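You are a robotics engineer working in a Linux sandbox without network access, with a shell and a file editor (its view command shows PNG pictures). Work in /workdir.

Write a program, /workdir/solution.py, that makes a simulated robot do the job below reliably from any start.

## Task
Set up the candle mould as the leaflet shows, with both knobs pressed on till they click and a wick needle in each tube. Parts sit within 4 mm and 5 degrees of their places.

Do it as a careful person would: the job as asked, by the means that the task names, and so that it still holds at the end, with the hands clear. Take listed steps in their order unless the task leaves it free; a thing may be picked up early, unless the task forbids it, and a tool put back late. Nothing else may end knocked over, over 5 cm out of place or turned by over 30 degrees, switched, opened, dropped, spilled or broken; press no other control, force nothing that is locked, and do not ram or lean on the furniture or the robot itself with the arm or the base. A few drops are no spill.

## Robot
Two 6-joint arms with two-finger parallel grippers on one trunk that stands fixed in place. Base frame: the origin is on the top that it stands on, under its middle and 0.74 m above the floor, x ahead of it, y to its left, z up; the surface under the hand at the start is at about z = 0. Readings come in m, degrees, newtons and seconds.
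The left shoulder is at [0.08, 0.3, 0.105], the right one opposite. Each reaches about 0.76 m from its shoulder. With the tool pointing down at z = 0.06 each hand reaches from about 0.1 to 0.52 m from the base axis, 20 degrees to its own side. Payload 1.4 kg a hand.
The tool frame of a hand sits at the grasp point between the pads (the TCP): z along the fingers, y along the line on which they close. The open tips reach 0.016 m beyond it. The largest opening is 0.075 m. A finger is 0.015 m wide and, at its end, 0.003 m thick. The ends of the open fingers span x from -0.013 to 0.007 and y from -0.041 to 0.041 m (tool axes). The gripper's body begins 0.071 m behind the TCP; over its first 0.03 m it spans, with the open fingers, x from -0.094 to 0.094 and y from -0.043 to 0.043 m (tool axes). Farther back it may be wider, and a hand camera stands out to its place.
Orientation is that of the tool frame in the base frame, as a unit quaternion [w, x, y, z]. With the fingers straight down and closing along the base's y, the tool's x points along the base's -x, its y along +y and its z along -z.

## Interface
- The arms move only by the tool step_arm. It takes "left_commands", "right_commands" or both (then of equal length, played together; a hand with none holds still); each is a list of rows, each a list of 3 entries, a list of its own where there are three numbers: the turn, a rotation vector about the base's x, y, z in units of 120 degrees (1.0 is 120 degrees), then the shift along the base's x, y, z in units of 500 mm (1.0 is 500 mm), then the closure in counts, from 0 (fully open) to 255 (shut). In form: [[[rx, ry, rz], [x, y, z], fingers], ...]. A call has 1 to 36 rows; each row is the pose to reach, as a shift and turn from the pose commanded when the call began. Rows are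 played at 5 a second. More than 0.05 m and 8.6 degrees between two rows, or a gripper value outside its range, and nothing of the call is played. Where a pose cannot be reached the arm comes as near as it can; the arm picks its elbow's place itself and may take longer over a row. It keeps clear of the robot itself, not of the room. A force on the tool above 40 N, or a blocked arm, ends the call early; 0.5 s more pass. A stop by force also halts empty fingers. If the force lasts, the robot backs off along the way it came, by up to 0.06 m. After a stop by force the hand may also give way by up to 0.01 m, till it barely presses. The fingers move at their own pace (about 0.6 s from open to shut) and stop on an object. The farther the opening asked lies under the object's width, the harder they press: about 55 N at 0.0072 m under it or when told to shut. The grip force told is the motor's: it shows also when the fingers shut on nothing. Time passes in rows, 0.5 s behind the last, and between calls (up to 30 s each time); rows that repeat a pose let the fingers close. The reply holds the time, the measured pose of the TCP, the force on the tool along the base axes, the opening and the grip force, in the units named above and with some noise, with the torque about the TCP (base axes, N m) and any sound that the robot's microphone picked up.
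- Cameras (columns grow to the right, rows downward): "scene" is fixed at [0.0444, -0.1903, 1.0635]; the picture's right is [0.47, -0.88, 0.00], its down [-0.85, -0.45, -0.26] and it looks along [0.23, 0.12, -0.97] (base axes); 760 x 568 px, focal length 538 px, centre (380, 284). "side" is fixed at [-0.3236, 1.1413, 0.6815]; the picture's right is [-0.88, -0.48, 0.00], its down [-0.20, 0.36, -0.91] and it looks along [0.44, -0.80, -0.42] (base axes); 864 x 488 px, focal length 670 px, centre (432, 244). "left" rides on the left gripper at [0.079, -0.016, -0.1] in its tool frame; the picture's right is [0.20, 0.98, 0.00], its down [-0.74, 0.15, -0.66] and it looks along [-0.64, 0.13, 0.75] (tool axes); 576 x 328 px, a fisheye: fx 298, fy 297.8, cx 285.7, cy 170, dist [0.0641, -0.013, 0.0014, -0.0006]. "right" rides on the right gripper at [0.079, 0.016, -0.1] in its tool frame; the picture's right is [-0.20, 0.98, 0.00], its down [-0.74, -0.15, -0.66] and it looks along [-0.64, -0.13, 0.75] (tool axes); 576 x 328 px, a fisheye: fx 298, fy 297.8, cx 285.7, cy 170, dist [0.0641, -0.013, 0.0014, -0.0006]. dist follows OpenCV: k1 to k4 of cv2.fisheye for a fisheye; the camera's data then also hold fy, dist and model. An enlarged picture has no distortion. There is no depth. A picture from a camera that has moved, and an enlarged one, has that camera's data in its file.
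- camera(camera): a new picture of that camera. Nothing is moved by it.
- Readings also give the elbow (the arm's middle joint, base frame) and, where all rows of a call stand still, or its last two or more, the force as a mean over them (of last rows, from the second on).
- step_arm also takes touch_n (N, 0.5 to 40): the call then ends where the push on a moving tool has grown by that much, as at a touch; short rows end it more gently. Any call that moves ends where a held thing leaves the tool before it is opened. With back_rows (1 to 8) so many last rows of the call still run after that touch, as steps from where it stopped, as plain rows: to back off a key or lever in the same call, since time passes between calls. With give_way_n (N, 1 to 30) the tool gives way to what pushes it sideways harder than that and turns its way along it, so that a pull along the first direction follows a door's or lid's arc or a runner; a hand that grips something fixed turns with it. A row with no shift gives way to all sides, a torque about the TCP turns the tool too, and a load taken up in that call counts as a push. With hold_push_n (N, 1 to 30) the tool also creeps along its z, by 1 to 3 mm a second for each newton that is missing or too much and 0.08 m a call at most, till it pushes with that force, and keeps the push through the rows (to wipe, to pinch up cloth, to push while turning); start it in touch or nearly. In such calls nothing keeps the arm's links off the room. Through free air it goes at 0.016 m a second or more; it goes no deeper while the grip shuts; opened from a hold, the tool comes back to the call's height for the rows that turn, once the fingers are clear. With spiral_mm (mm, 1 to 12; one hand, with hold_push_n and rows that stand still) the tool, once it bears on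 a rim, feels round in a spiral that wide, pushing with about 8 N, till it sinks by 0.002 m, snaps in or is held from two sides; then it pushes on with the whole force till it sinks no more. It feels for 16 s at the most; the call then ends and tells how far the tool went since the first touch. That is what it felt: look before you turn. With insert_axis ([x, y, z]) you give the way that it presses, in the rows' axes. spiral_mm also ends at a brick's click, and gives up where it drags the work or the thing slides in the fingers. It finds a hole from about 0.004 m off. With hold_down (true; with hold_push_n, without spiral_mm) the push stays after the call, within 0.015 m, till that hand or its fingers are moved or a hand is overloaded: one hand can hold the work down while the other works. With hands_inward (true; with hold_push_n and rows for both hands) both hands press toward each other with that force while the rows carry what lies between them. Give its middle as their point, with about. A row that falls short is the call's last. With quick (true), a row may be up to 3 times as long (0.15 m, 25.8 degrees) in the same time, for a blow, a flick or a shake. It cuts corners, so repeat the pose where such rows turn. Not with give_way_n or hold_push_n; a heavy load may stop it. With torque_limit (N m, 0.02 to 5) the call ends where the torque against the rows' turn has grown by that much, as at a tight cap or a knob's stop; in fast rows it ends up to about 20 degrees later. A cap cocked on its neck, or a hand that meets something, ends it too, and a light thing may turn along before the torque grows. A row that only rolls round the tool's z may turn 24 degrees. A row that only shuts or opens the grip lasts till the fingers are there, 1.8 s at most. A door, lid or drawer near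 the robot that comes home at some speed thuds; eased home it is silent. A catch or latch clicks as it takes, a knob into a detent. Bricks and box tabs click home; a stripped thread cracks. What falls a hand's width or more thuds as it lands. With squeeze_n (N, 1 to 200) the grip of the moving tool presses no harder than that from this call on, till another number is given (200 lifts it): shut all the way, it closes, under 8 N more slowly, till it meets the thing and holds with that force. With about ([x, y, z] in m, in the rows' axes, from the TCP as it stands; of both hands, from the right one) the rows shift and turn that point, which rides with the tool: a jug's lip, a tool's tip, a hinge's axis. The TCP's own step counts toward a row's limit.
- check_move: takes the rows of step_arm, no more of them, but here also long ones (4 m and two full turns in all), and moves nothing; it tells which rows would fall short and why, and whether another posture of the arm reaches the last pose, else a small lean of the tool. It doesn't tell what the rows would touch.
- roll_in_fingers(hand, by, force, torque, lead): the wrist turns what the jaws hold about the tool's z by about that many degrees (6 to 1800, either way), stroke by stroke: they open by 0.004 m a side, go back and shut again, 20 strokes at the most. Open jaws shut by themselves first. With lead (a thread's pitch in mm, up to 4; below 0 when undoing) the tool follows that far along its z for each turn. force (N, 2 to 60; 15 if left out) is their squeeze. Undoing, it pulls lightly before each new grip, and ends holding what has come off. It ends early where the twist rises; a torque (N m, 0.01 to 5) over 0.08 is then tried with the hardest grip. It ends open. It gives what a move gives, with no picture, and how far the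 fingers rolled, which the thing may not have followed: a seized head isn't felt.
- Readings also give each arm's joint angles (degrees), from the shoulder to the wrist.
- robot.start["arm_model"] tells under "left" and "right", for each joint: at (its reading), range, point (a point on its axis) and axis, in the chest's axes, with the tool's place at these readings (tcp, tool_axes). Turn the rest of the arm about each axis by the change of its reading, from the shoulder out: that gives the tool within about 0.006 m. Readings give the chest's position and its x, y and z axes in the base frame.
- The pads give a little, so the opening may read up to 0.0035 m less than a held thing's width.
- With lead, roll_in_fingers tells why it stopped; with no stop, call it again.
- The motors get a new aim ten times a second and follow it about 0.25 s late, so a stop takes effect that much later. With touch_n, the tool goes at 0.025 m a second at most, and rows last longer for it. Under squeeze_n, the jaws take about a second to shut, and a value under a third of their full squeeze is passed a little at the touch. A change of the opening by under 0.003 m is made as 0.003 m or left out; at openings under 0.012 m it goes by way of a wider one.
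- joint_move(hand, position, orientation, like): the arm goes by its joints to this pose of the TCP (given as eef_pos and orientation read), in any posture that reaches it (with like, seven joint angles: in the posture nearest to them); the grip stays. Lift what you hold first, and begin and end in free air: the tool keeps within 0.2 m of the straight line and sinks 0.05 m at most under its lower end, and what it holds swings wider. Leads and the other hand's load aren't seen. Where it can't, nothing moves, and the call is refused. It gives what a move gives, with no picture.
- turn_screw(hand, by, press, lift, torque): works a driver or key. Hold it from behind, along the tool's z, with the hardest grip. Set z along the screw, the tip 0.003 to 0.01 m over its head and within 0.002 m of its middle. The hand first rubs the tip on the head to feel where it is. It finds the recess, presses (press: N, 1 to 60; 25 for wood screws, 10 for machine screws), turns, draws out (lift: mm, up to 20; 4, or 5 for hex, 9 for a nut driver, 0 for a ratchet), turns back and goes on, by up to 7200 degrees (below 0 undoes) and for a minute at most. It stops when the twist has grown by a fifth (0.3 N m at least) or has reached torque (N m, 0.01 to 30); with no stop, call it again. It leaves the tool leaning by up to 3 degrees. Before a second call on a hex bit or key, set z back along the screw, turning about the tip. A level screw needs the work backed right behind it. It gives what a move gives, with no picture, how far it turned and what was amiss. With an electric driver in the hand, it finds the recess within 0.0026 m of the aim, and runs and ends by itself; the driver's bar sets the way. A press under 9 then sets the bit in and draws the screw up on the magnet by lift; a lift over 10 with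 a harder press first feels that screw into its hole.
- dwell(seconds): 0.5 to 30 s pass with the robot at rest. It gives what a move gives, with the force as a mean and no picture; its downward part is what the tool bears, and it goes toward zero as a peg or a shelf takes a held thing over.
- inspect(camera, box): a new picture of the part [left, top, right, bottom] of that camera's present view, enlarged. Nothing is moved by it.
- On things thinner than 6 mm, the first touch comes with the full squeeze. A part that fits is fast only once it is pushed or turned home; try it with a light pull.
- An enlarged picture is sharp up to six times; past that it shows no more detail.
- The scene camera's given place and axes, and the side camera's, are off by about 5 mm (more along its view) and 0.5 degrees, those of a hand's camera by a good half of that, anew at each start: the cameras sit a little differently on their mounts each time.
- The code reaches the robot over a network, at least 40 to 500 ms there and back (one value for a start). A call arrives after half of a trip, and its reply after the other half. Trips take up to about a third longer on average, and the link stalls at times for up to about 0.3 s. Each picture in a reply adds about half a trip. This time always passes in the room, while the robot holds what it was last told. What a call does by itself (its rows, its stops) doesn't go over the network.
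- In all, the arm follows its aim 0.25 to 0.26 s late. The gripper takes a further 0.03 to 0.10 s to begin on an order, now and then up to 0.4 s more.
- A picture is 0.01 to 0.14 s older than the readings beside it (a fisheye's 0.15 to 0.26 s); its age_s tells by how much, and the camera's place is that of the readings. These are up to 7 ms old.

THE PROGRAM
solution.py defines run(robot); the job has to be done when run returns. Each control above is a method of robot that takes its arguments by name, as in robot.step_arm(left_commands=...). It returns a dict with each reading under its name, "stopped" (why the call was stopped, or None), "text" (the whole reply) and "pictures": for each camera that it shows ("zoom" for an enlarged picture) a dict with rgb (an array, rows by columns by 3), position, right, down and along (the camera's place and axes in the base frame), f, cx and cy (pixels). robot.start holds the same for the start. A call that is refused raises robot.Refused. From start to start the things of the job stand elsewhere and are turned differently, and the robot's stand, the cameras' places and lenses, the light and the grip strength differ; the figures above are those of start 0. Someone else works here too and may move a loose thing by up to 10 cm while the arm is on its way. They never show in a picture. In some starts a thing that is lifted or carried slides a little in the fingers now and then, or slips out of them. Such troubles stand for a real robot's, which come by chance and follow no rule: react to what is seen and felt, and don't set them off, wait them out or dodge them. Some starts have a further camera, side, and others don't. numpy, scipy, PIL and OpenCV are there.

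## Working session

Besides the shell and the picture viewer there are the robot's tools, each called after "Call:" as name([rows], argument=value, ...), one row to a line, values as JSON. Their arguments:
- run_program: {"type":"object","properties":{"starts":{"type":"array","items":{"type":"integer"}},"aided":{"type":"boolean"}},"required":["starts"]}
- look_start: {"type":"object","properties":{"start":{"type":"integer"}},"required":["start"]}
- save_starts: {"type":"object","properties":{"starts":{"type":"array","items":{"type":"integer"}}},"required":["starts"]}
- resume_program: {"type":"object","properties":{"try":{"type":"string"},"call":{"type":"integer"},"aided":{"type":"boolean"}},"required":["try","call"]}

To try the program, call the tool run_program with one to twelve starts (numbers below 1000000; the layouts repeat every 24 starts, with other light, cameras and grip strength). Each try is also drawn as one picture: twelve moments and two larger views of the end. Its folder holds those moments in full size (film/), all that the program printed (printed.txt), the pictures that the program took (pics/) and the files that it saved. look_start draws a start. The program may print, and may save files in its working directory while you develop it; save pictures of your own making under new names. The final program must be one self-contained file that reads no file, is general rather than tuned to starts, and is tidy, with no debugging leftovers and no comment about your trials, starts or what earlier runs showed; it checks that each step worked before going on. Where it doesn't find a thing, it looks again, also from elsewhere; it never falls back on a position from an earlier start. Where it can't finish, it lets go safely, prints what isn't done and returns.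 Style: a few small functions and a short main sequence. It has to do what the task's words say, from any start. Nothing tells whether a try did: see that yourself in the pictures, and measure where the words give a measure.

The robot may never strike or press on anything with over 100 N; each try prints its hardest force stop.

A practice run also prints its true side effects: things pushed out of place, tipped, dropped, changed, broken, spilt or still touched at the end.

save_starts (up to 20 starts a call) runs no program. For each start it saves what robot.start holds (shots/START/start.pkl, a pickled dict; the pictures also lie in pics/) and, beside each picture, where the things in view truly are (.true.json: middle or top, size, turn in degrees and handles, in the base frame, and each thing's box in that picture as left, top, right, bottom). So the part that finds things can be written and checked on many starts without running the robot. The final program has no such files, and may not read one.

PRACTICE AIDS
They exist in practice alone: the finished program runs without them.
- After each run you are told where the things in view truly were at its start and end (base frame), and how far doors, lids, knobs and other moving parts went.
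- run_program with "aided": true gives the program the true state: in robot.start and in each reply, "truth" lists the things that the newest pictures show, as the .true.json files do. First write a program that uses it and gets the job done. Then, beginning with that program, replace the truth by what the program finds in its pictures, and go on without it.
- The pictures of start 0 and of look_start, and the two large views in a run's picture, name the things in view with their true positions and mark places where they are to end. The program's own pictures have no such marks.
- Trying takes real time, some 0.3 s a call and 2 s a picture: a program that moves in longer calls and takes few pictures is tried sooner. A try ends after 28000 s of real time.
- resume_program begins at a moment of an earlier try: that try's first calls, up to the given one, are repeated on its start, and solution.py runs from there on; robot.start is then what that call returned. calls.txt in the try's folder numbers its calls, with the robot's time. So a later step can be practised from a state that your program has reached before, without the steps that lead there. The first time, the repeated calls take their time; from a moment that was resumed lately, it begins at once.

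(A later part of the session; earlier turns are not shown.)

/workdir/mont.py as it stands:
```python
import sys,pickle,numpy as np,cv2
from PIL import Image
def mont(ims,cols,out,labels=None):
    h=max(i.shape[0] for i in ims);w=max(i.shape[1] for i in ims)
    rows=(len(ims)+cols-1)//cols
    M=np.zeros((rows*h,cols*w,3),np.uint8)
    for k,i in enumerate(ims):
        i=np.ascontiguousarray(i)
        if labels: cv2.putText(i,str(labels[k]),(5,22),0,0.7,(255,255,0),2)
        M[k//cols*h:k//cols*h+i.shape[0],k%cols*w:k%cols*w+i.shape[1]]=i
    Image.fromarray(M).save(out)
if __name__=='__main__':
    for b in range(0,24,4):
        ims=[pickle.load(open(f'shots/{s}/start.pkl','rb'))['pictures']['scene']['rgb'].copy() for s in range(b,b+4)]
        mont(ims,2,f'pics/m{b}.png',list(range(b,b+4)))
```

View /workdir/pics/m0.png

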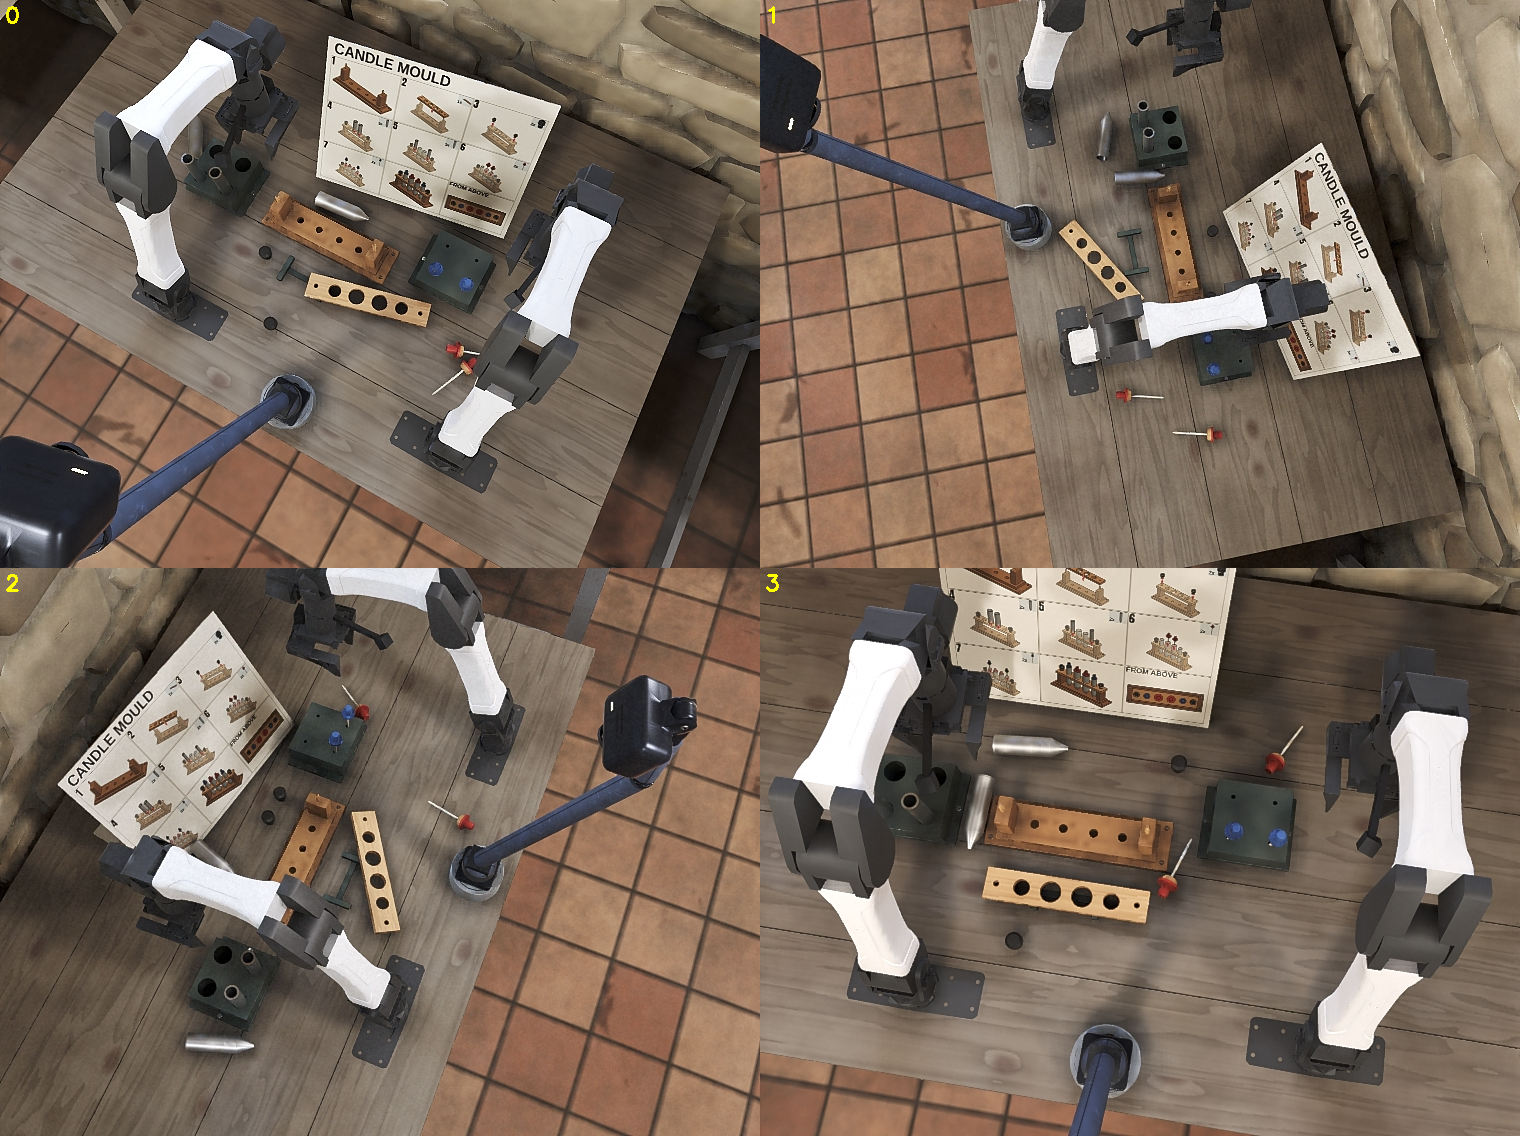

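View /workdir/pics/m4.png

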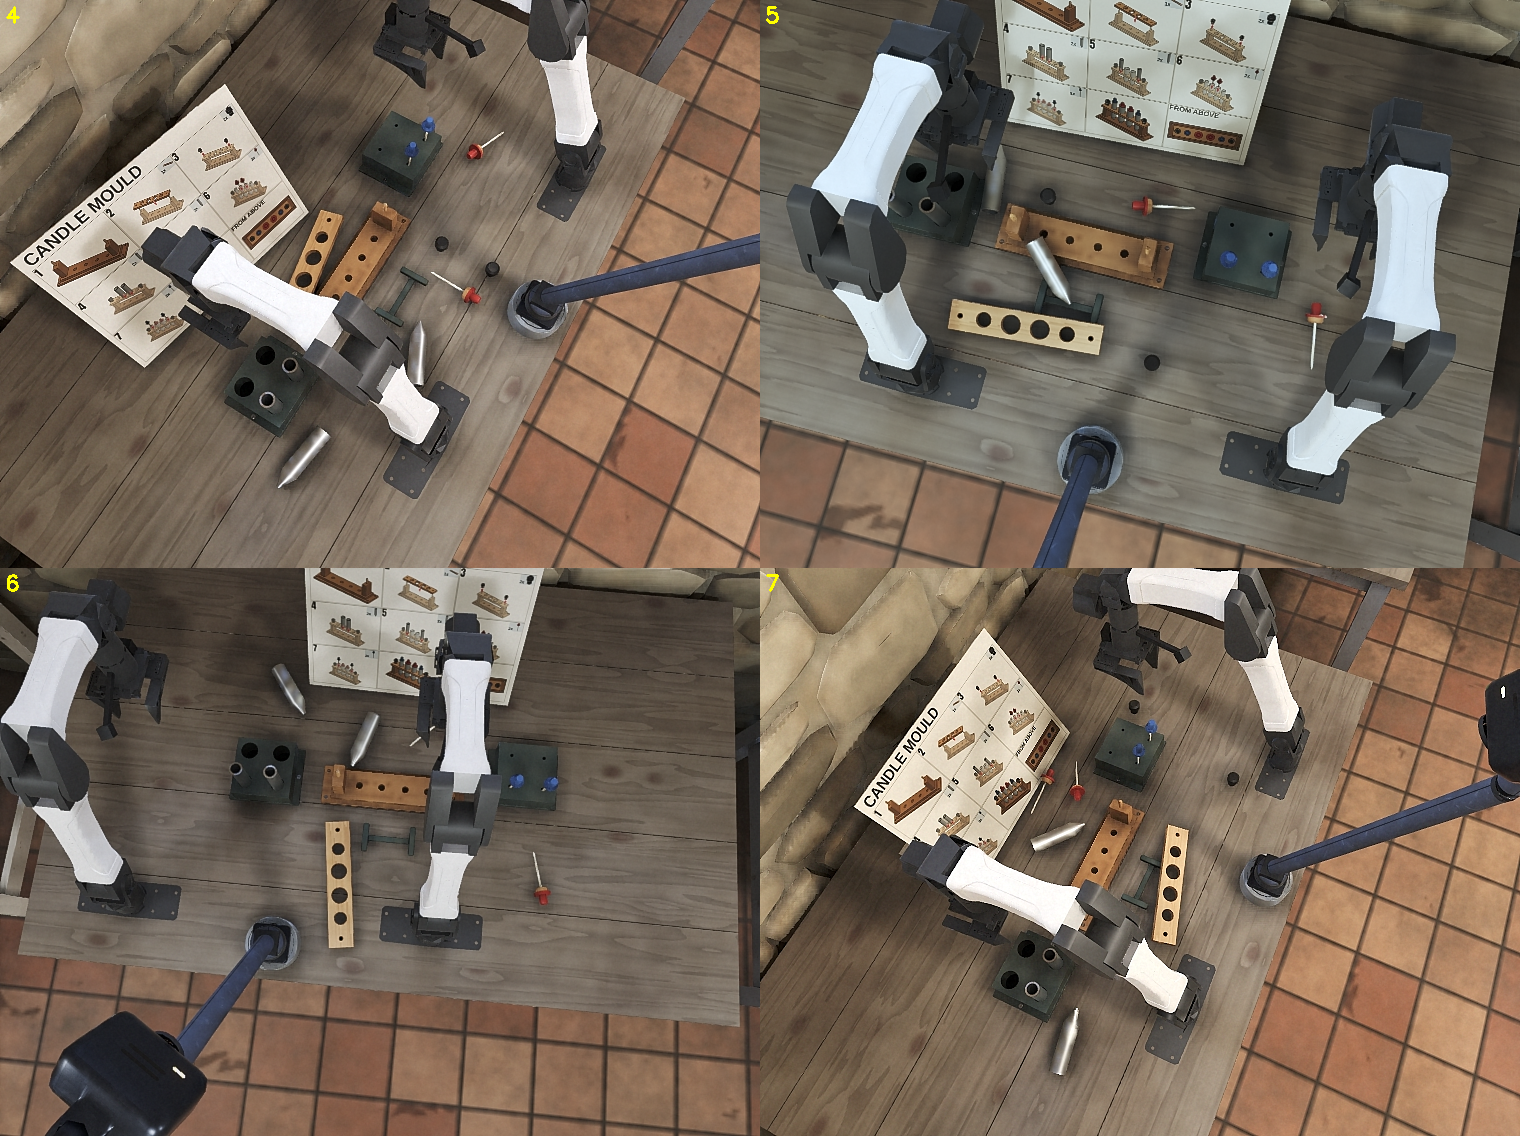

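View /workdir/pics/m8.png

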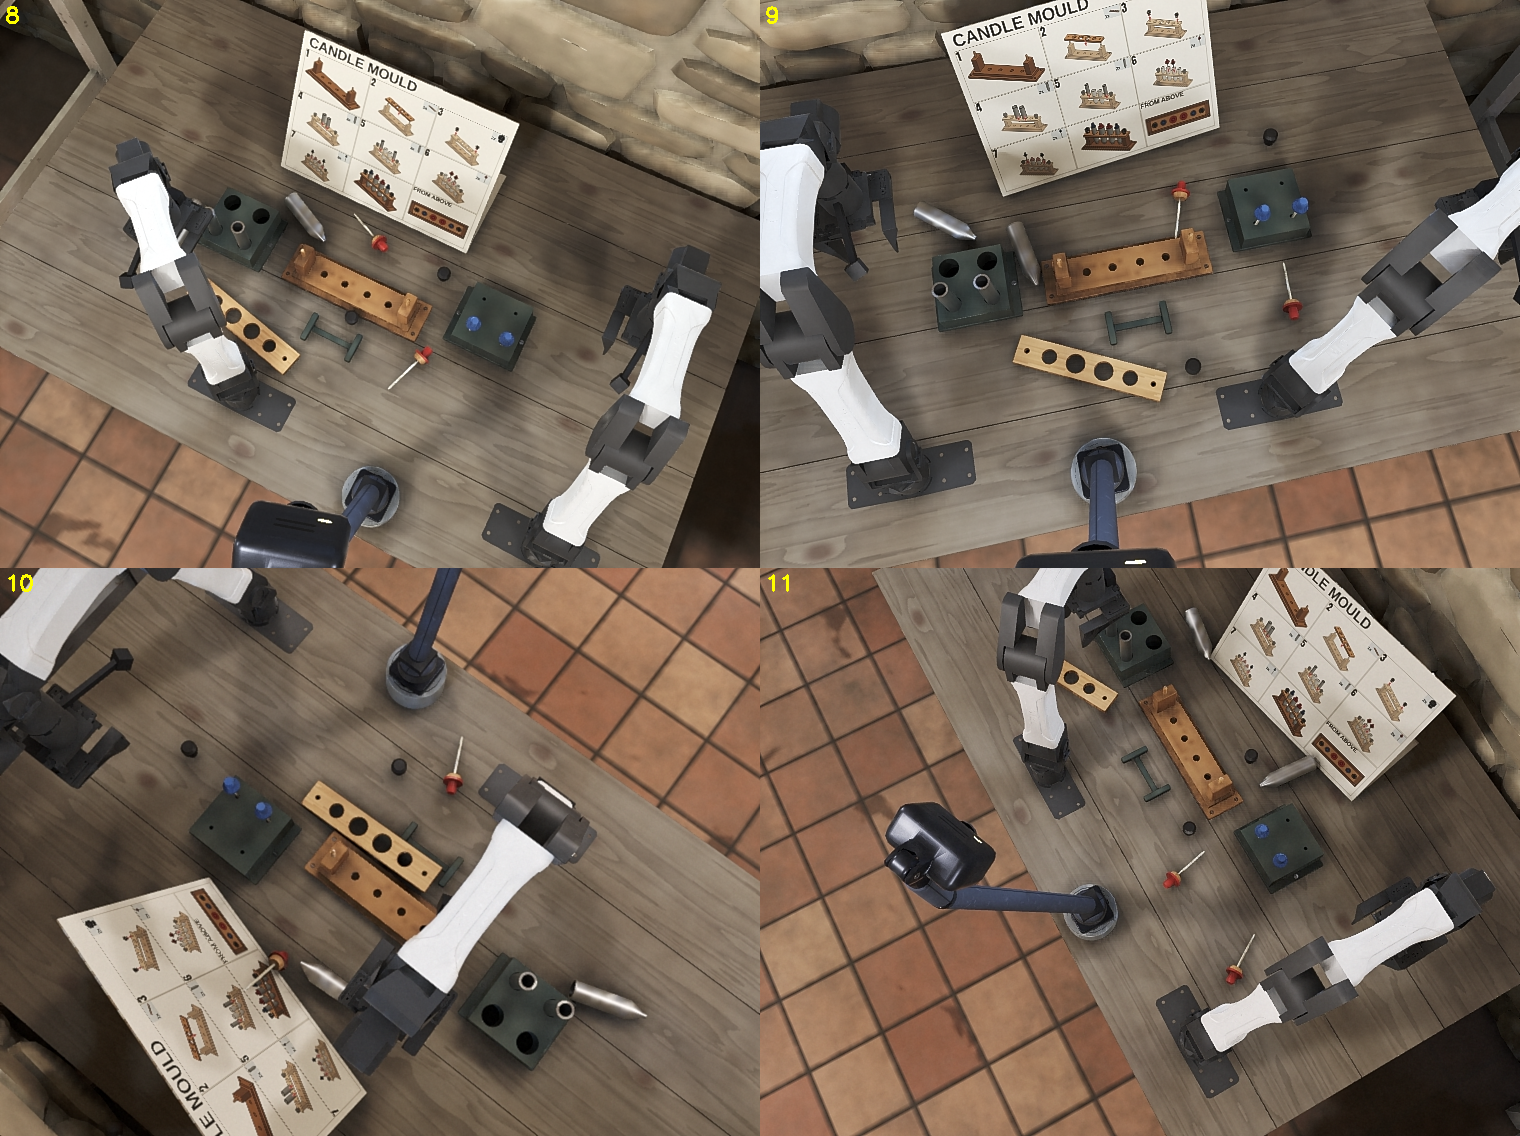

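View /workdir/pics/m12.png

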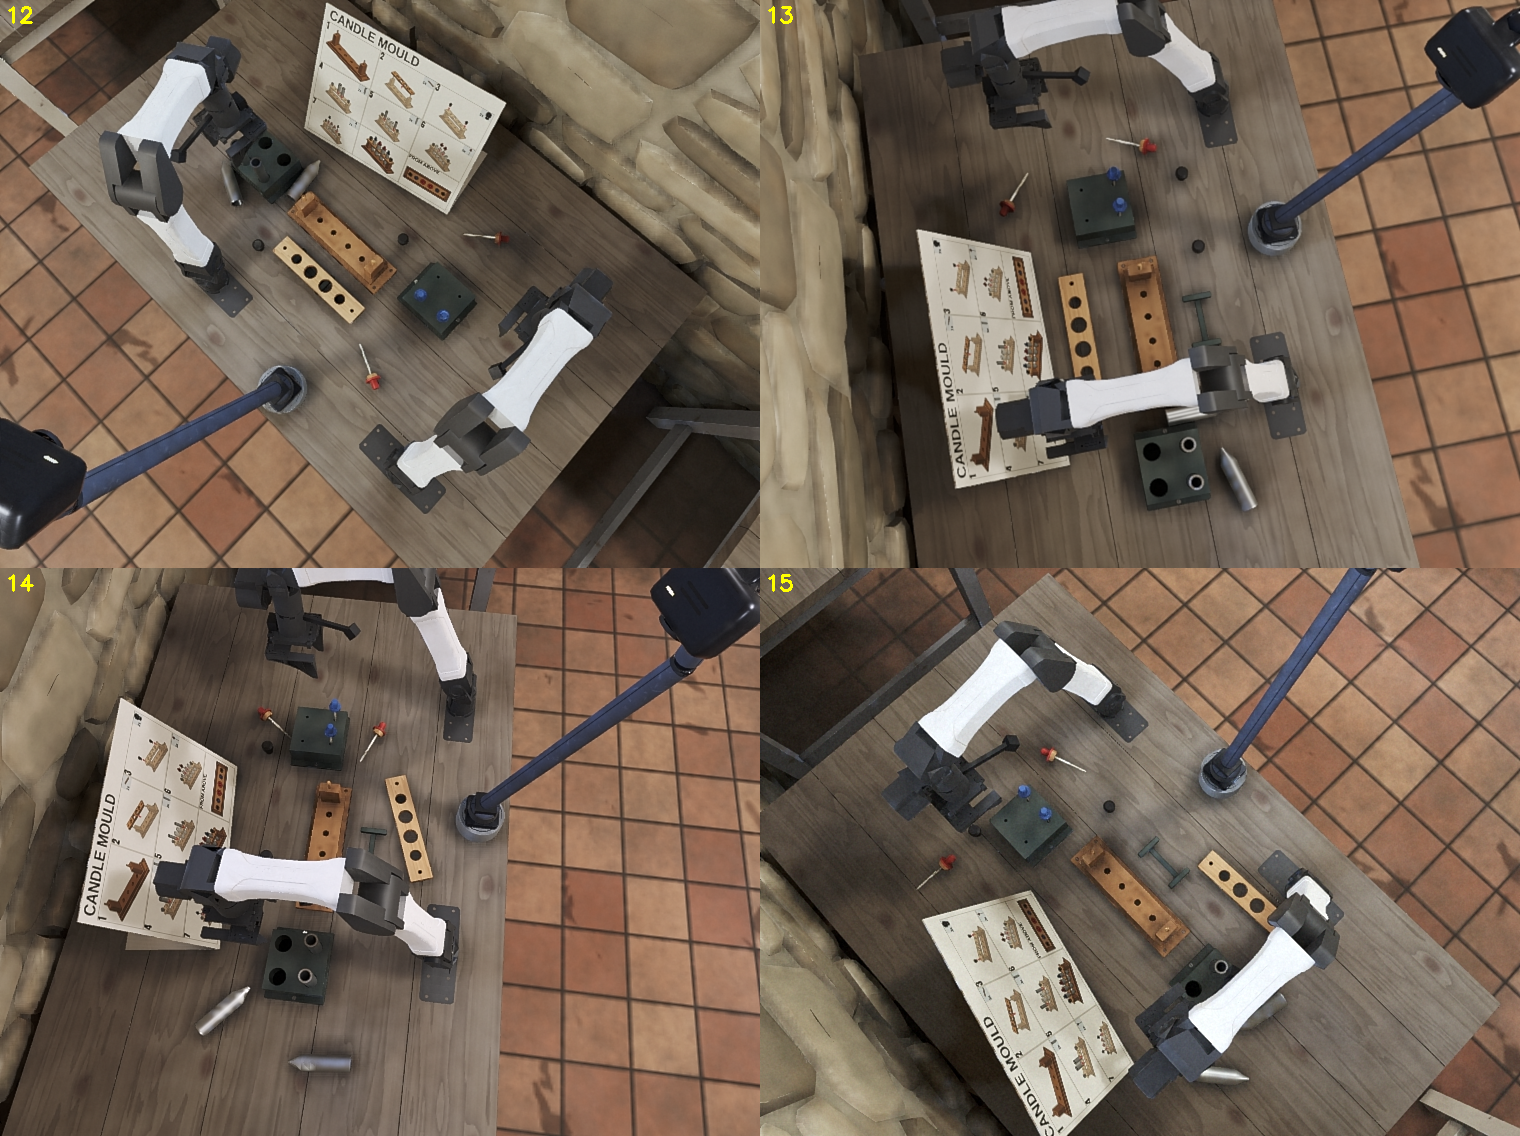

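View /workdir/pics/m16.png

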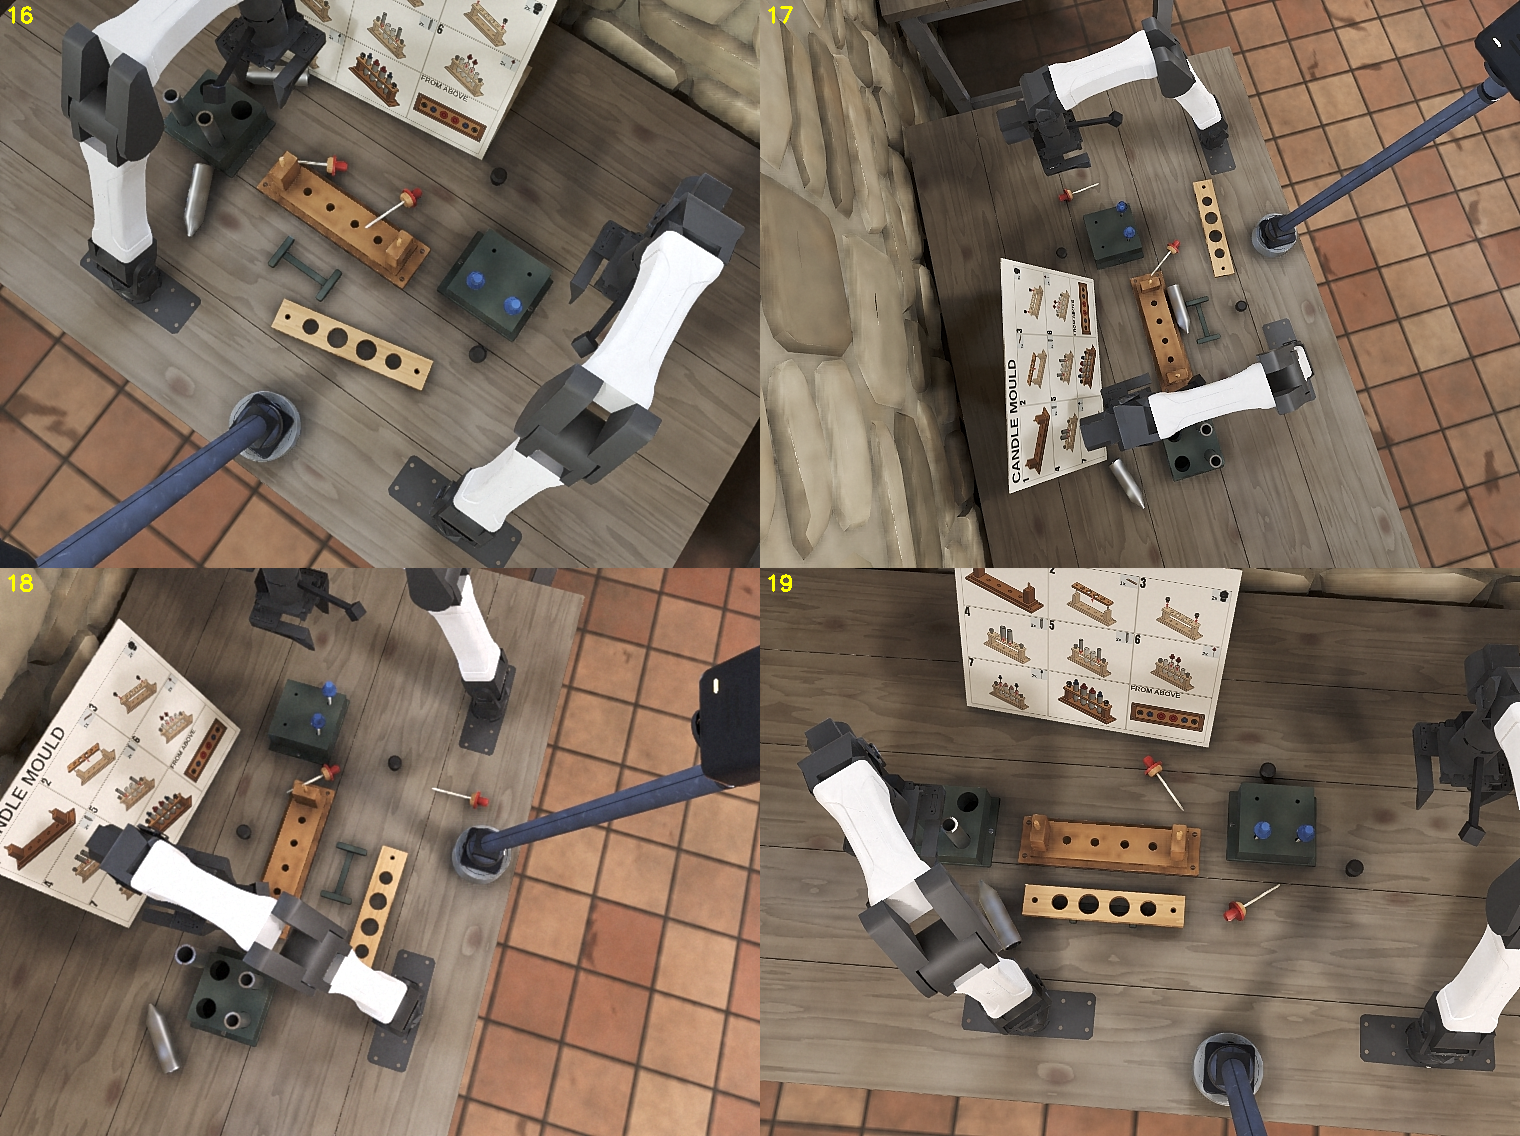

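View /workdir/pics/m20.png

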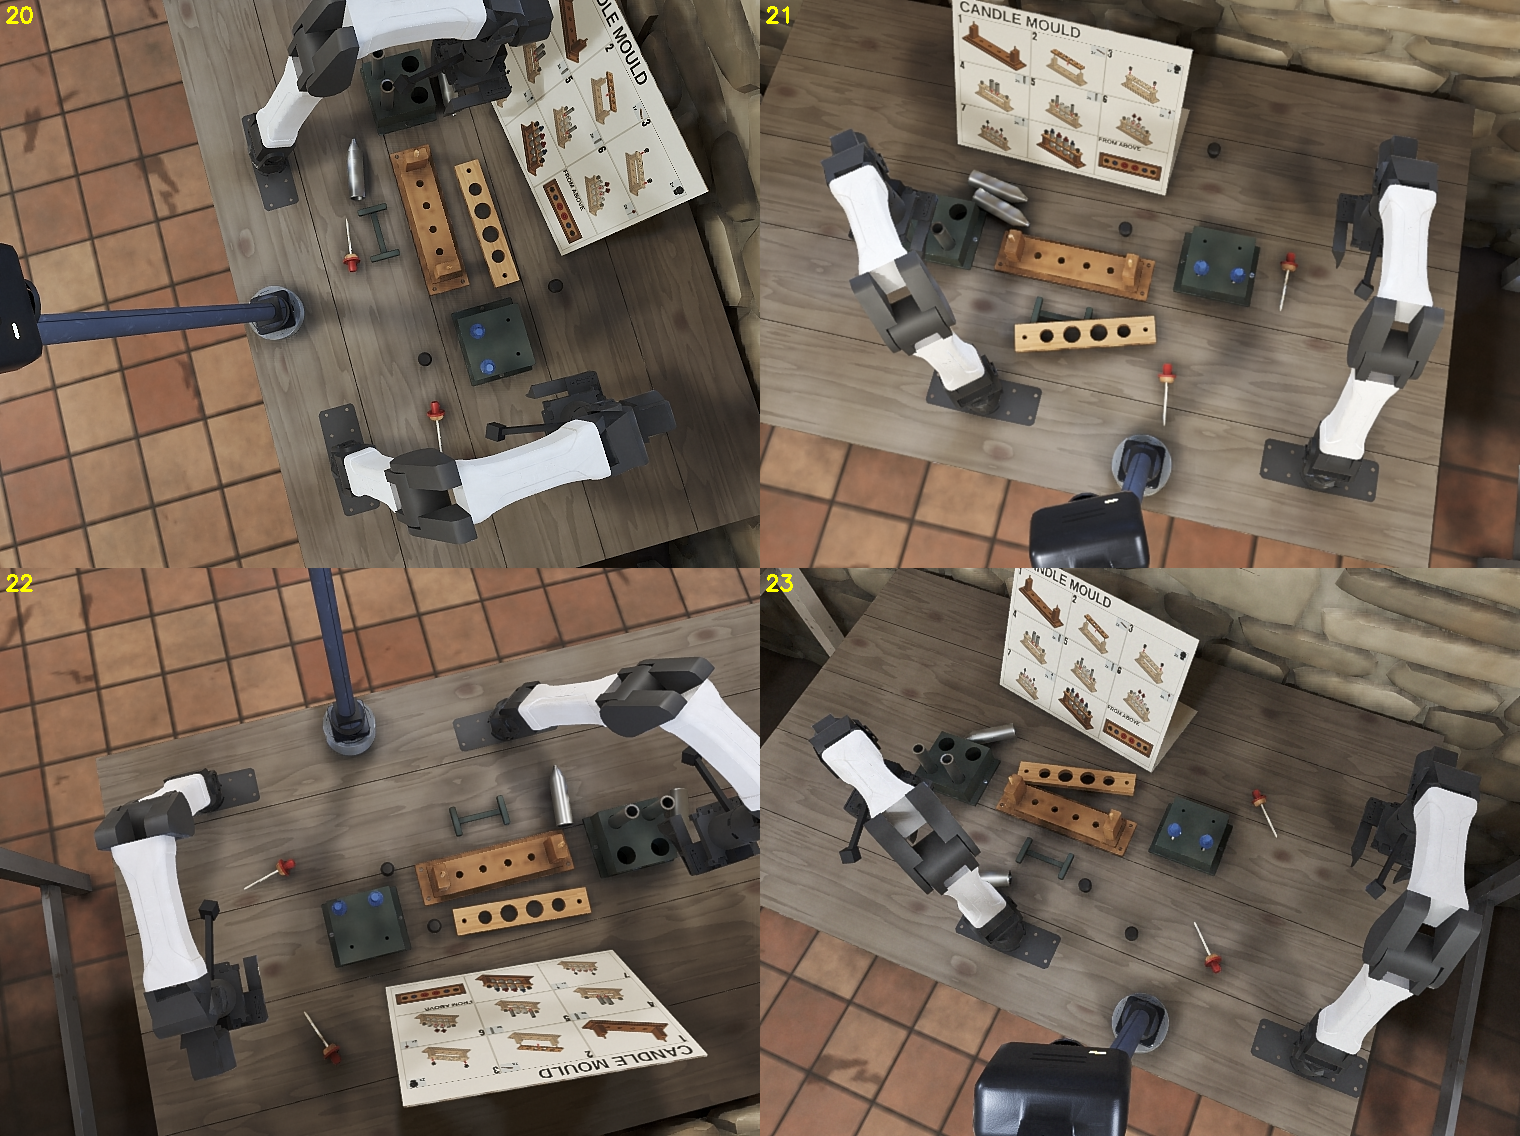

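```bash
cd /workdir; cat > truth.py <<'E'
import json,glob,numpy as np
def truth(s):
    T=[]
    for f in sorted(glob.glob(f'shots/{s}/pics/*.true.json')):
        for t in json.load(open(f))['things']:
            if not any(u['name']==t['name'] and u['centre']==t['centre'] for u in T): T.append(t)
    return sorted(T,key=lambda t:t['name'])
if __name__=='__main__':
  for s in range(24):
    T=truth(s)
    o=f'{s}: '
    for t in T:
        n=t['name'].split()[0][:3]
        c=t['centre']
        o+=f"{n}({c[0]*1000:.0f},{c[1]*1000:.0f},{c[2]*1000:.0f} y{t['yaw']:.0f} t{t['tilt']}) "
    print(o)
E
python3 truth.py
cat > solution.py <<'E'
import numpy as np
def run(robot):
    for cam,box in (('scene',[316,36,561,239]),('scene',[316,90,440,190]),('scene',[400,150,530,240]),('scene',[250,180,410,300]),('side',[330,260,490,350])):
        r=robot.inspect(camera=cam,box=box)
        print(r['text'])
        print({k:(v.shape if k=='rgb' else v) for k,v in r['pictures']['zoom'].items()})
    print(robot.start.get('truth'))
E
```

```text
0: bla(235,196,15 y159 t0) bla(113,110,15 y-138 t0) blu(346,-130,62 y-90 t3) blu(346,-194,62 y-90 t3) can(562,1,133 y-82 t0) rac(247,-36,13 y-76 t3) red(192,-257,11 y68 t80) red(252,-268,11 y-160 t80) sli(308,392,67 y-90 t0) sli(308,328,67 y-90 t0) thi(392,475,15 y-58 t90) thi(396,104,16 y-176 t90) 
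1: bla(420,-89,15 y-10 t0) bla(382,-240,15 y-151 t0) blu(346,-330,62 y-90 t3) blu(346,-394,62 y-90 t3) can(588,-234,133 y-80 t0) rac(149,-117,6 y120 t0) red(183,-427,11 y-107 t80) red(291,-531,11 y80 t80) sli(308,192,67 y-90 t0) sli(308,128,67 y-90 t0) thi(216,194,16 y-18 t90) thi(279,75,15 y-98 t90) 
2: bla(421,-15,15 y-132 t0) bla(420,41,15 y-102 t0) blu(346,-130,62 y-90 t3) blu(346,-194,62 y-90 t3) can(599,8,133 y-101 t0) rac(184,64,13 y123 t17) red(90,-104,11 y-108 t80) red(368,-273,11 y-130 t80) sli(308,392,67 y-90 t0) sli(308,328,67 y-90 t0) thi(314,469,16 y108 t90) thi(471,166,15 y70 t90) 
3: bla(147,164,15 y153 t0) bla(463,-38,15 y3 t0) blu(346,-130,62 y-90 t3) blu(346,-194,62 y-90 t3) can(633,134,133 y-90 t0) rac(228,100,18 y-90 t0) red(299,-59,11 y-110 t80) red(520,-204,11 y-116 t80) sli(308,392,67 y-90 t0) sli(308,328,67 y-90 t0) thi(335,262,16 y90 t90) thi(458,200,16 y-175 t90) 
4: bla(107,-30,15 y136 t0) bla(214,-26,15 y125 t0) blu(346,-130,62 y-90 t3) blu(346,-194,62 y-90 t3) can(610,229,133 y-102 t0) rac(405,146,12 y-79 t7) red(243,-272,11 y164 t80) red(152,33,11 y-98 t80) sli(308,392,67 y-90 t0) sli(308,328,67 y-90 t0) thi(228,441,16 y-9 t90) thi(149,181,16 y-155 t90) 
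5: bla(394,179,15 y126 t0) bla(167,-56,15 y101 t0) blu(346,-130,62 y-90 t3) blu(346,-194,62 y-90 t3) can(618,87,133 y-87 t0) rac(175,156,13 y94 t12) red(274,-301,11 y102 t80) red(426,-13,11 y-166 t80) sli(308,392,67 y-90 t0) sli(308,328,67 y-90 t0) thi(270,137,25 y-28 t74) thi(404,275,15 y-82 t90) 
6: bla(241,-300,15 y-112 t0) bla(254,-388,15 y-34 t0) blu(346,-430,62 y-90 t3) blu(346,-494,62 y-90 t3) can(639,-214,133 y-91 t0) rac(129,-112,6 y8 t0) red(467,-264,11 y41 t80) red(178,-503,11 y-79 t80) sli(308,92,67 y-90 t0) sli(308,28,67 y-90 t0) thi(522,33,16 y125 t90) thi(428,-128,16 y73 t90) 
7: bla(425,-281,15 y-16 t0) bla(145,-196,15 y165 t0) blu(346,-130,62 y-90 t3) blu(346,-194,62 y-90 t3) can(633,48,133 y-90 t0) rac(176,83,14 y107 t20) red(462,-55,11 y45 t80) red(520,4,11 y-177 t80) sli(308,392,67 y-90 t0) sli(308,328,67 y-90 t0) thi(231,443,16 y-170 t90) thi(435,82,15 y140 t90) 
8: bla(276,181,15 y-94 t0) bla(434,63,15 y-77 t0) blu(346,-30,62 y-90 t3) blu(346,-94,62 y-90 t3) rac(175,363,6 y77 t0) red(453,233,11 y-28 t80) red(239,41,11 y71 t80) sli(308,492,67 y-90 t0) sli(308,428,67 y-90 t0) thi(294,565,16 y-89 t90) thi(419,354,15 y-26 t90) 
9: bla(522,-407,15 y155 t0) bla(134,-172,15 y5 t0) blu(346,-330,62 y-90 t3) blu(346,-394,62 y-90 t3) rac(169,-6,6 y-116 t0) red(413,-211,15 y71 t87) red(231,-363,11 y-100 t80) sli(308,192,67 y-90 t0) sli(308,128,67 y-90 t0) thi(383,67,16 y101 t90) thi(470,193,15 y140 t90) 
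10: bla(143,75,15 y-148 t0) bla(332,-218,15 y-33 t0) blu(346,-30,62 y-90 t3) blu(346,-94,62 y-90 t3) can(622,124,133 y-104 t0) rac(262,109,15 y-89 t4) red(79,146,11 y115 t80) red(531,118,45 y53 t139) sli(308,492,67 y-90 t0) sli(308,428,67 y-90 t0) thi(243,563,16 y18 t90) thi(486,207,16 y-176 t90) 
11: bla(428,127,15 y-104 t0) bla(245,55,15 y159 t0) blu(346,-30,62 y-90 t3) blu(346,-94,62 y-90 t3) rac(183,480,6 y117 t0) red(208,-211,11 y-60 t80) red(200,-9,11 y-73 t80) sli(308,492,67 y-90 t0) sli(308,428,67 y-90 t0) thi(475,412,15 y-11 t90) thi(471,62,16 y86 t90) 
12: bla(187,279,15 y45 t0) bla(431,45,15 y107 t0) blu(346,-80,62 y-90 t3) blu(346,-144,62 y-90 t3) can(610,238,133 y-80 t0) rac(226,120,18 y91 t0) red(164,-98,11 y-23 t80) red(572,-90,11 y33 t80) sli(308,442,67 y-90 t0) sli(308,378,67 y-90 t0) thi(250,449,15 y-26 t90) thi(380,321,15 y-81 t90) 
13: bla(156,7,15 y74 t0) bla(157,-150,15 y-68 t0) blu(296,-80,62 y-90 t3) blu(296,-144,62 y-90 t3) can(577,164,133 y-89 t0) rac(415,139,6 y90 t0) red(246,-237,11 y-119 t80) red(496,-174,11 y146 t80) sli(258,442,67 y-90 t0) sli(258,378,67 y-90 t0) thi(223,321,15 y91 t90) thi(178,453,16 y-165 t90) 
14: bla(497,-121,15 y-70 t0) bla(448,144,15 y-79 t0) blu(346,-130,62 y-90 t3) blu(346,-194,62 y-90 t3) can(630,152,133 y-83 t0) rac(154,35,6 y-70 t0) red(492,-189,11 y57 t80) red(259,-167,11 y-22 t80) sli(308,392,67 y-90 t0) sli(308,328,67 y-90 t0) thi(469,461,15 y-41 t90) thi(271,537,16 y-85 t90) 
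15: bla(475,-281,15 y-71 t0) bla(229,-119,15 y140 t0) blu(346,-180,62 y-90 t3) blu(346,-244,62 y-90 t3) can(613,81,133 y-102 t0) rac(152,230,6 y93 t0) red(598,-274,11 y-96 t80) red(228,-268,11 y24 t80) sli(308,342,67 y-90 t0) sli(308,278,67 y-90 t0) thi(454,436,16 y-140 t90) thi(310,410,16 y-102 t90) 
16: bla(271,-197,15 y-63 t0) bla(529,-65,15 y51 t0) blu(346,-130,62 y-90 t3) blu(346,-194,62 y-90 t3) can(614,194,133 y-83 t0) rac(174,-31,6 y103 t0) red(374,190,20 y31 t95) red(386,41,19 y71 t95) sli(308,392,67 y-90 t0) sli(308,328,67 y-90 t0) thi(215,304,16 y118 t90) thi(462,341,15 y-147 t90) 
17: bla(512,-100,15 y30 t0) bla(133,145,15 y-62 t0) blu(346,-80,62 y-90 t3) blu(346,-144,62 y-90 t3) can(588,171,133 y-100 t0) rac(134,-65,6 y-95 t0) red(273,-19,15 y-54 t87) red(432,-248,11 y103 t80) sli(308,442,67 y-90 t0) sli(308,378,67 y-90 t0) thi(498,458,16 y19 t90) thi(275,112,15 y1 t90) 
18: bla(199,-125,15 y-168 t0) bla(424,83,15 y-148 t0) blu(346,-130,62 y-90 t3) blu(346,-194,62 y-90 t3) can(628,83,133 y-98 t0) rac(154,157,6 y89 t0) red(65,-102,11 y-95 t80) red(335,-49,19 y-43 t95) sli(308,392,67 y-90 t0) sli(308,328,67 y-90 t0) thi(436,460,16 y-139 t90) thi(415,319,59 y8 t0) 
19: bla(473,-48,15 y170 t0) bla(318,-189,15 y-122 t0) blu(346,-30,62 y-90 t3) blu(346,-94,62 y-90 t3) can(635,248,133 y-96 t0) rac(228,200,18 y-90 t0) red(441,119,11 y128 t80) red(255,-32,11 y-145 t80) sli(308,492,67 y-90 t0) sli(308,428,67 y-90 t0) thi(205,366,16 y-56 t90) thi(311,570,15 y-61 t90) 
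20: bla(247,-157,15 y3 t0) bla(523,-91,15 y-160 t0) blu(346,-130,62 y-90 t3) blu(346,-194,62 y-90 t3) can(625,183,133 y-83 t0) rac(435,62,6 y92 t0) red(168,91,11 y-6 t80) red(236,-291,11 y174 t80) sli(308,392,67 y-90 t0) sli(308,328,67 y-90 t0) thi(438,342,16 y175 t90) thi(218,232,16 y-12 t90) 
21: bla(612,-9,15 y-140 t0) bla(416,122,15 y-115 t0) blu(346,-30,62 y-90 t3) blu(346,-94,62 y-90 t3) can(612,270,133 y-93 t0) rac(204,148,18 y-74 t0) red(380,-188,11 y-92 t80) red(129,-15,11 y96 t80) sli(308,492,67 y-90 t0) sli(308,428,67 y-90 t0) thi(447,375,15 y168 t90) thi(405,358,15 y162 t90) 
22: bla(410,61,15 y-48 t0) bla(288,4,15 y150 t0) blu(346,-30,62 y-90 t3) blu(346,-94,62 y-90 t3) rac(422,226,6 y86 t0) red(245,-214,11 y-167 t80) red(551,-184,11 y115 t80) sli(308,492,67 y-90 t0) sli(308,428,67 y-90 t0) thi(228,357,16 y82 t90) thi(331,560,16 y-108 t90) 
23: bla(202,197,15 y-109 t0) bla(146,76,15 y-101 t0) blu(346,70,62 y-90 t3) blu(346,6,62 y-90 t3) rac(418,315,11 y-75 t6) red(178,-63,11 y-45 t80) red(488,-86,11 y-31 t80) sli(308,592,67 y-90 t0) sli(308,528,67 y-90 t0) thi(442,539,16 y35 t90) thi(137,397,16 y24 t90) 
```

Call:
run_program(starts=[0], aided=true)

```text
start 0: the program ran to its end; ended at 0 s after 5 calls; force stops 0; side effects: none; picture: runs/003_start0/film.png
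truly, at the start (base frame, m): rack plate middle [0.247, -0.036, 0.013], turned -76.0 degrees; slim mould tube middle [0.308, 0.392, 0.067], turned -90.0 degrees; blue wick needle middle [0.346, -0.13, 0.062], turned -90.0 degrees; slim mould tube middle [0.308, 0.328, 0.067], turned -90.0 degrees; blue wick needle middle [0.346, -0.194, 0.062], turned -90.0 degrees; thick mould tube middle [0.392, 0.475, 0.015], turned -58.0 degrees; red wick needle middle [0.192, -0.257, 0.011], turned 68.0 degrees; thick mould tube middle [0.396, 0.104, 0.016], turned -176.0 degrees; red wick needle middle [0.252, -0.268, 0.011], turned -160.0 degrees; black knob middle [0.235, 0.196, 0.015], turned 159.0 degrees; black knob middle [0.113, 0.11, 0.015], turned -138.0 degrees; candle mould leaflet middle [0.562, 0.001, 0.133], turned -82.0 degrees
truly, at the end (base frame, m): rack plate middle [0.247, -0.036, 0.013], turned -76.0 degrees; slim mould tube middle [0.308, 0.392, 0.067], turned -90.0 degrees; blue wick needle middle [0.346, -0.13, 0.062], turned -90.0 degrees; slim mould tube middle [0.308, 0.328, 0.067], turned -90.0 degrees; blue wick needle middle [0.346, -0.194, 0.062], turned -90.0 degrees; thick mould tube middle [0.392, 0.475, 0.015], turned -58.0 degrees; red wick needle middle [0.192, -0.257, 0.011], turned 68.0 degrees; thick mould tube middle [0.396, 0.104, 0.016], turned -176.0 degrees; red wick needle middle [0.252, -0.268, 0.011], turned -160.0 degrees; black knob middle [0.235, 0.196, 0.015], turned 159.0 degrees; black knob middle [0.113, 0.11, 0.015], turned -138.0 degrees; candle mould leaflet middle [0.562, 0.001, 0.133], turned -82.0 degrees
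long': array([ 0.2287,  0.1221, -0.9658]), 'f': 3148.2, 'cx': -116.9, 'cy': 804.3, 'age_s': 0.065, 'rgb': (568, 760, 3)}
4.73 times; it has an f, cx and cy of its own
{'position': array([ 0.0444, -0.1903,  1.0635]), 'right': array([ 0.4709, -0.8822,  0.    ]), 'down': array([-0.852 , -0.4548, -0.2592]), 'along': array([ 0.2287,  0.1221, -0.9658]), 'f': 2548.9, 'cx': 616.7, 'cy': 492.3, 'age_s': 0.078, 'rgb': (568, 760, 3)}
5.40 times; it has an f, cx and cy of its own
{'position': array([-0.3236,  1.1413,  0.6815]), 'right': array([-0.8751, -0.4839,  0.    ]), 'down': array([-0.2011,  0.3637, -0.9095]), 'along': array([ 0.4401, -0.796 , -0.4156]), 'f': 3620.1, 'cx': 550.8, 'cy': -85.4, 'age_s': 0.066, 'rgb': (488, 864, 3)}
[{'name': 'rack plate', 'centre': [0.247, -0.036, 0.013], 'size': [0.25, 0.048, 0.012], 'yaw': -76.0, 'tilt': 3, 'foot_top_z': [0.0, 0.027]}, {'name': 'slim mould tube', 'centre': [0.308, 0.392, 0.067], 'size': [0.024, 0.024, 0.118], 'yaw': -90.0, 'tilt': 0, 'foot_top_z': [0.008, 0.126]}, {'name': 'blue wick needle', 'centre': [0.346, -0.13, 0.062], 'size': [0.026, 0.026, 0.108], 'yaw': -90.0, 'tilt': 3, 'foot_top_z': [0.007, 0.117]}, {'name': 'slim mould tube', 'centre': [0.308, 0.328, 0.067], 'size': [0.024, 0.024, 0.118], 'yaw': -90.0, 'tilt': 0, 'foot_top_z': [0.008, 0.126]}, {'name': 'blue wick needle', 'centre': [0.346, -0.194, 0.062], 'size': [0.026, 0.026, 0.108], 'yaw': -90.0, 'tilt': 3, 'foot_top_z': [0.007, 0.117]}, {'name': 'thick mould tube', 'centre': [0.392, 0.475, 0.015], 'size': [0.031, 0.031, 0.118], 'yaw': -58.0, 'tilt': 90, 'foot_top_z': [-0.004, 0.034]}, {'name': 'red wick needle', 'centre': [0.192, -0.257, 0.011], 'size': [0.033, 0.033, 0.108], 'yaw': 68.0, 'tilt': 80, 'foot_top_z': [-0.018, 0.039]}, {'name': 'thick mould tube', 'centre':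 [0.396, 0.104, 0.016], 'size': [0.031, 0.031, 0.118], 'yaw': -176.0, 'tilt': 90, 'foot_top_z': [0.0, 0.031]}, {'name': 'red wick needle', 'centre': [0.252, -0.268, 0.011], 'size': [0.033, 0.033, 0.108], 'yaw': -160.0, 'tilt': 80, 'foot_top_z': [-0.015, 0.037]}, {'name': 'black knob', 'centre': [0.235, 0.196, 0.015], 'size': [0.026, 0.026, 0.03], 'yaw': 159.0, 'tilt': 0, 'foot_top_z': [0.0, 0.03]}, {'name': 'black knob', 'centre': [0.113, 0.11, 0.015], 'size': [0.026, 0.026, 0.03], 'yaw': -138.0, 'tilt': 0, 'foot_top_z': [0.0, 0.03]}, {'name': 'candle mould leaflet', 'centre': [0.562, 0.001, 0.133], 'size': [0.42, 0.193, 0.265], 'yaw': -82.0, 'tilt': 0, 'foot_top_z': [0.0, 0.265]}]
```

```bash
cd /workdir; ls -R runs/003_start0; cat runs/003_start0/calls.txt; python3 -c "
from mont import *
import glob
f=sorted(glob.glob('runs/003_start0/pics/*zoom*.png'))
mont([np.array(Image.open(x).convert('RGB')) for x in f[1:5]],2,'pics/a.png')
"
```

```text
runs/003_start0:
calls.txt
film
film.png
pics
printed.txt
solution.py

runs/003_start0/film:
00_0s.png
01_0s.png
02_0s.png
03_0s.png
04_0s.png
05_0s.png
06_0s.png
07_0s.png
08_0s.png
09_0s.png
10_0s.png
11_0s.png

runs/003_start0/pics:
000_left.json
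000_left.png
000_right.json
000_right.png
000_scene.json
000_scene.png
000_side.json
000_side.png
001_zoom.json
001_zoom.png
002_zoom.json
002_zoom.png
003_zoom.json
003_zoom.png
004_zoom.json
004_zoom.png
005_zoom.json
005_zoom.png
1 0.1 s inspect
2 0.1 s inspect
3 0.2 s inspect
4 0.3 s inspect
5 0.4 s inspect
```

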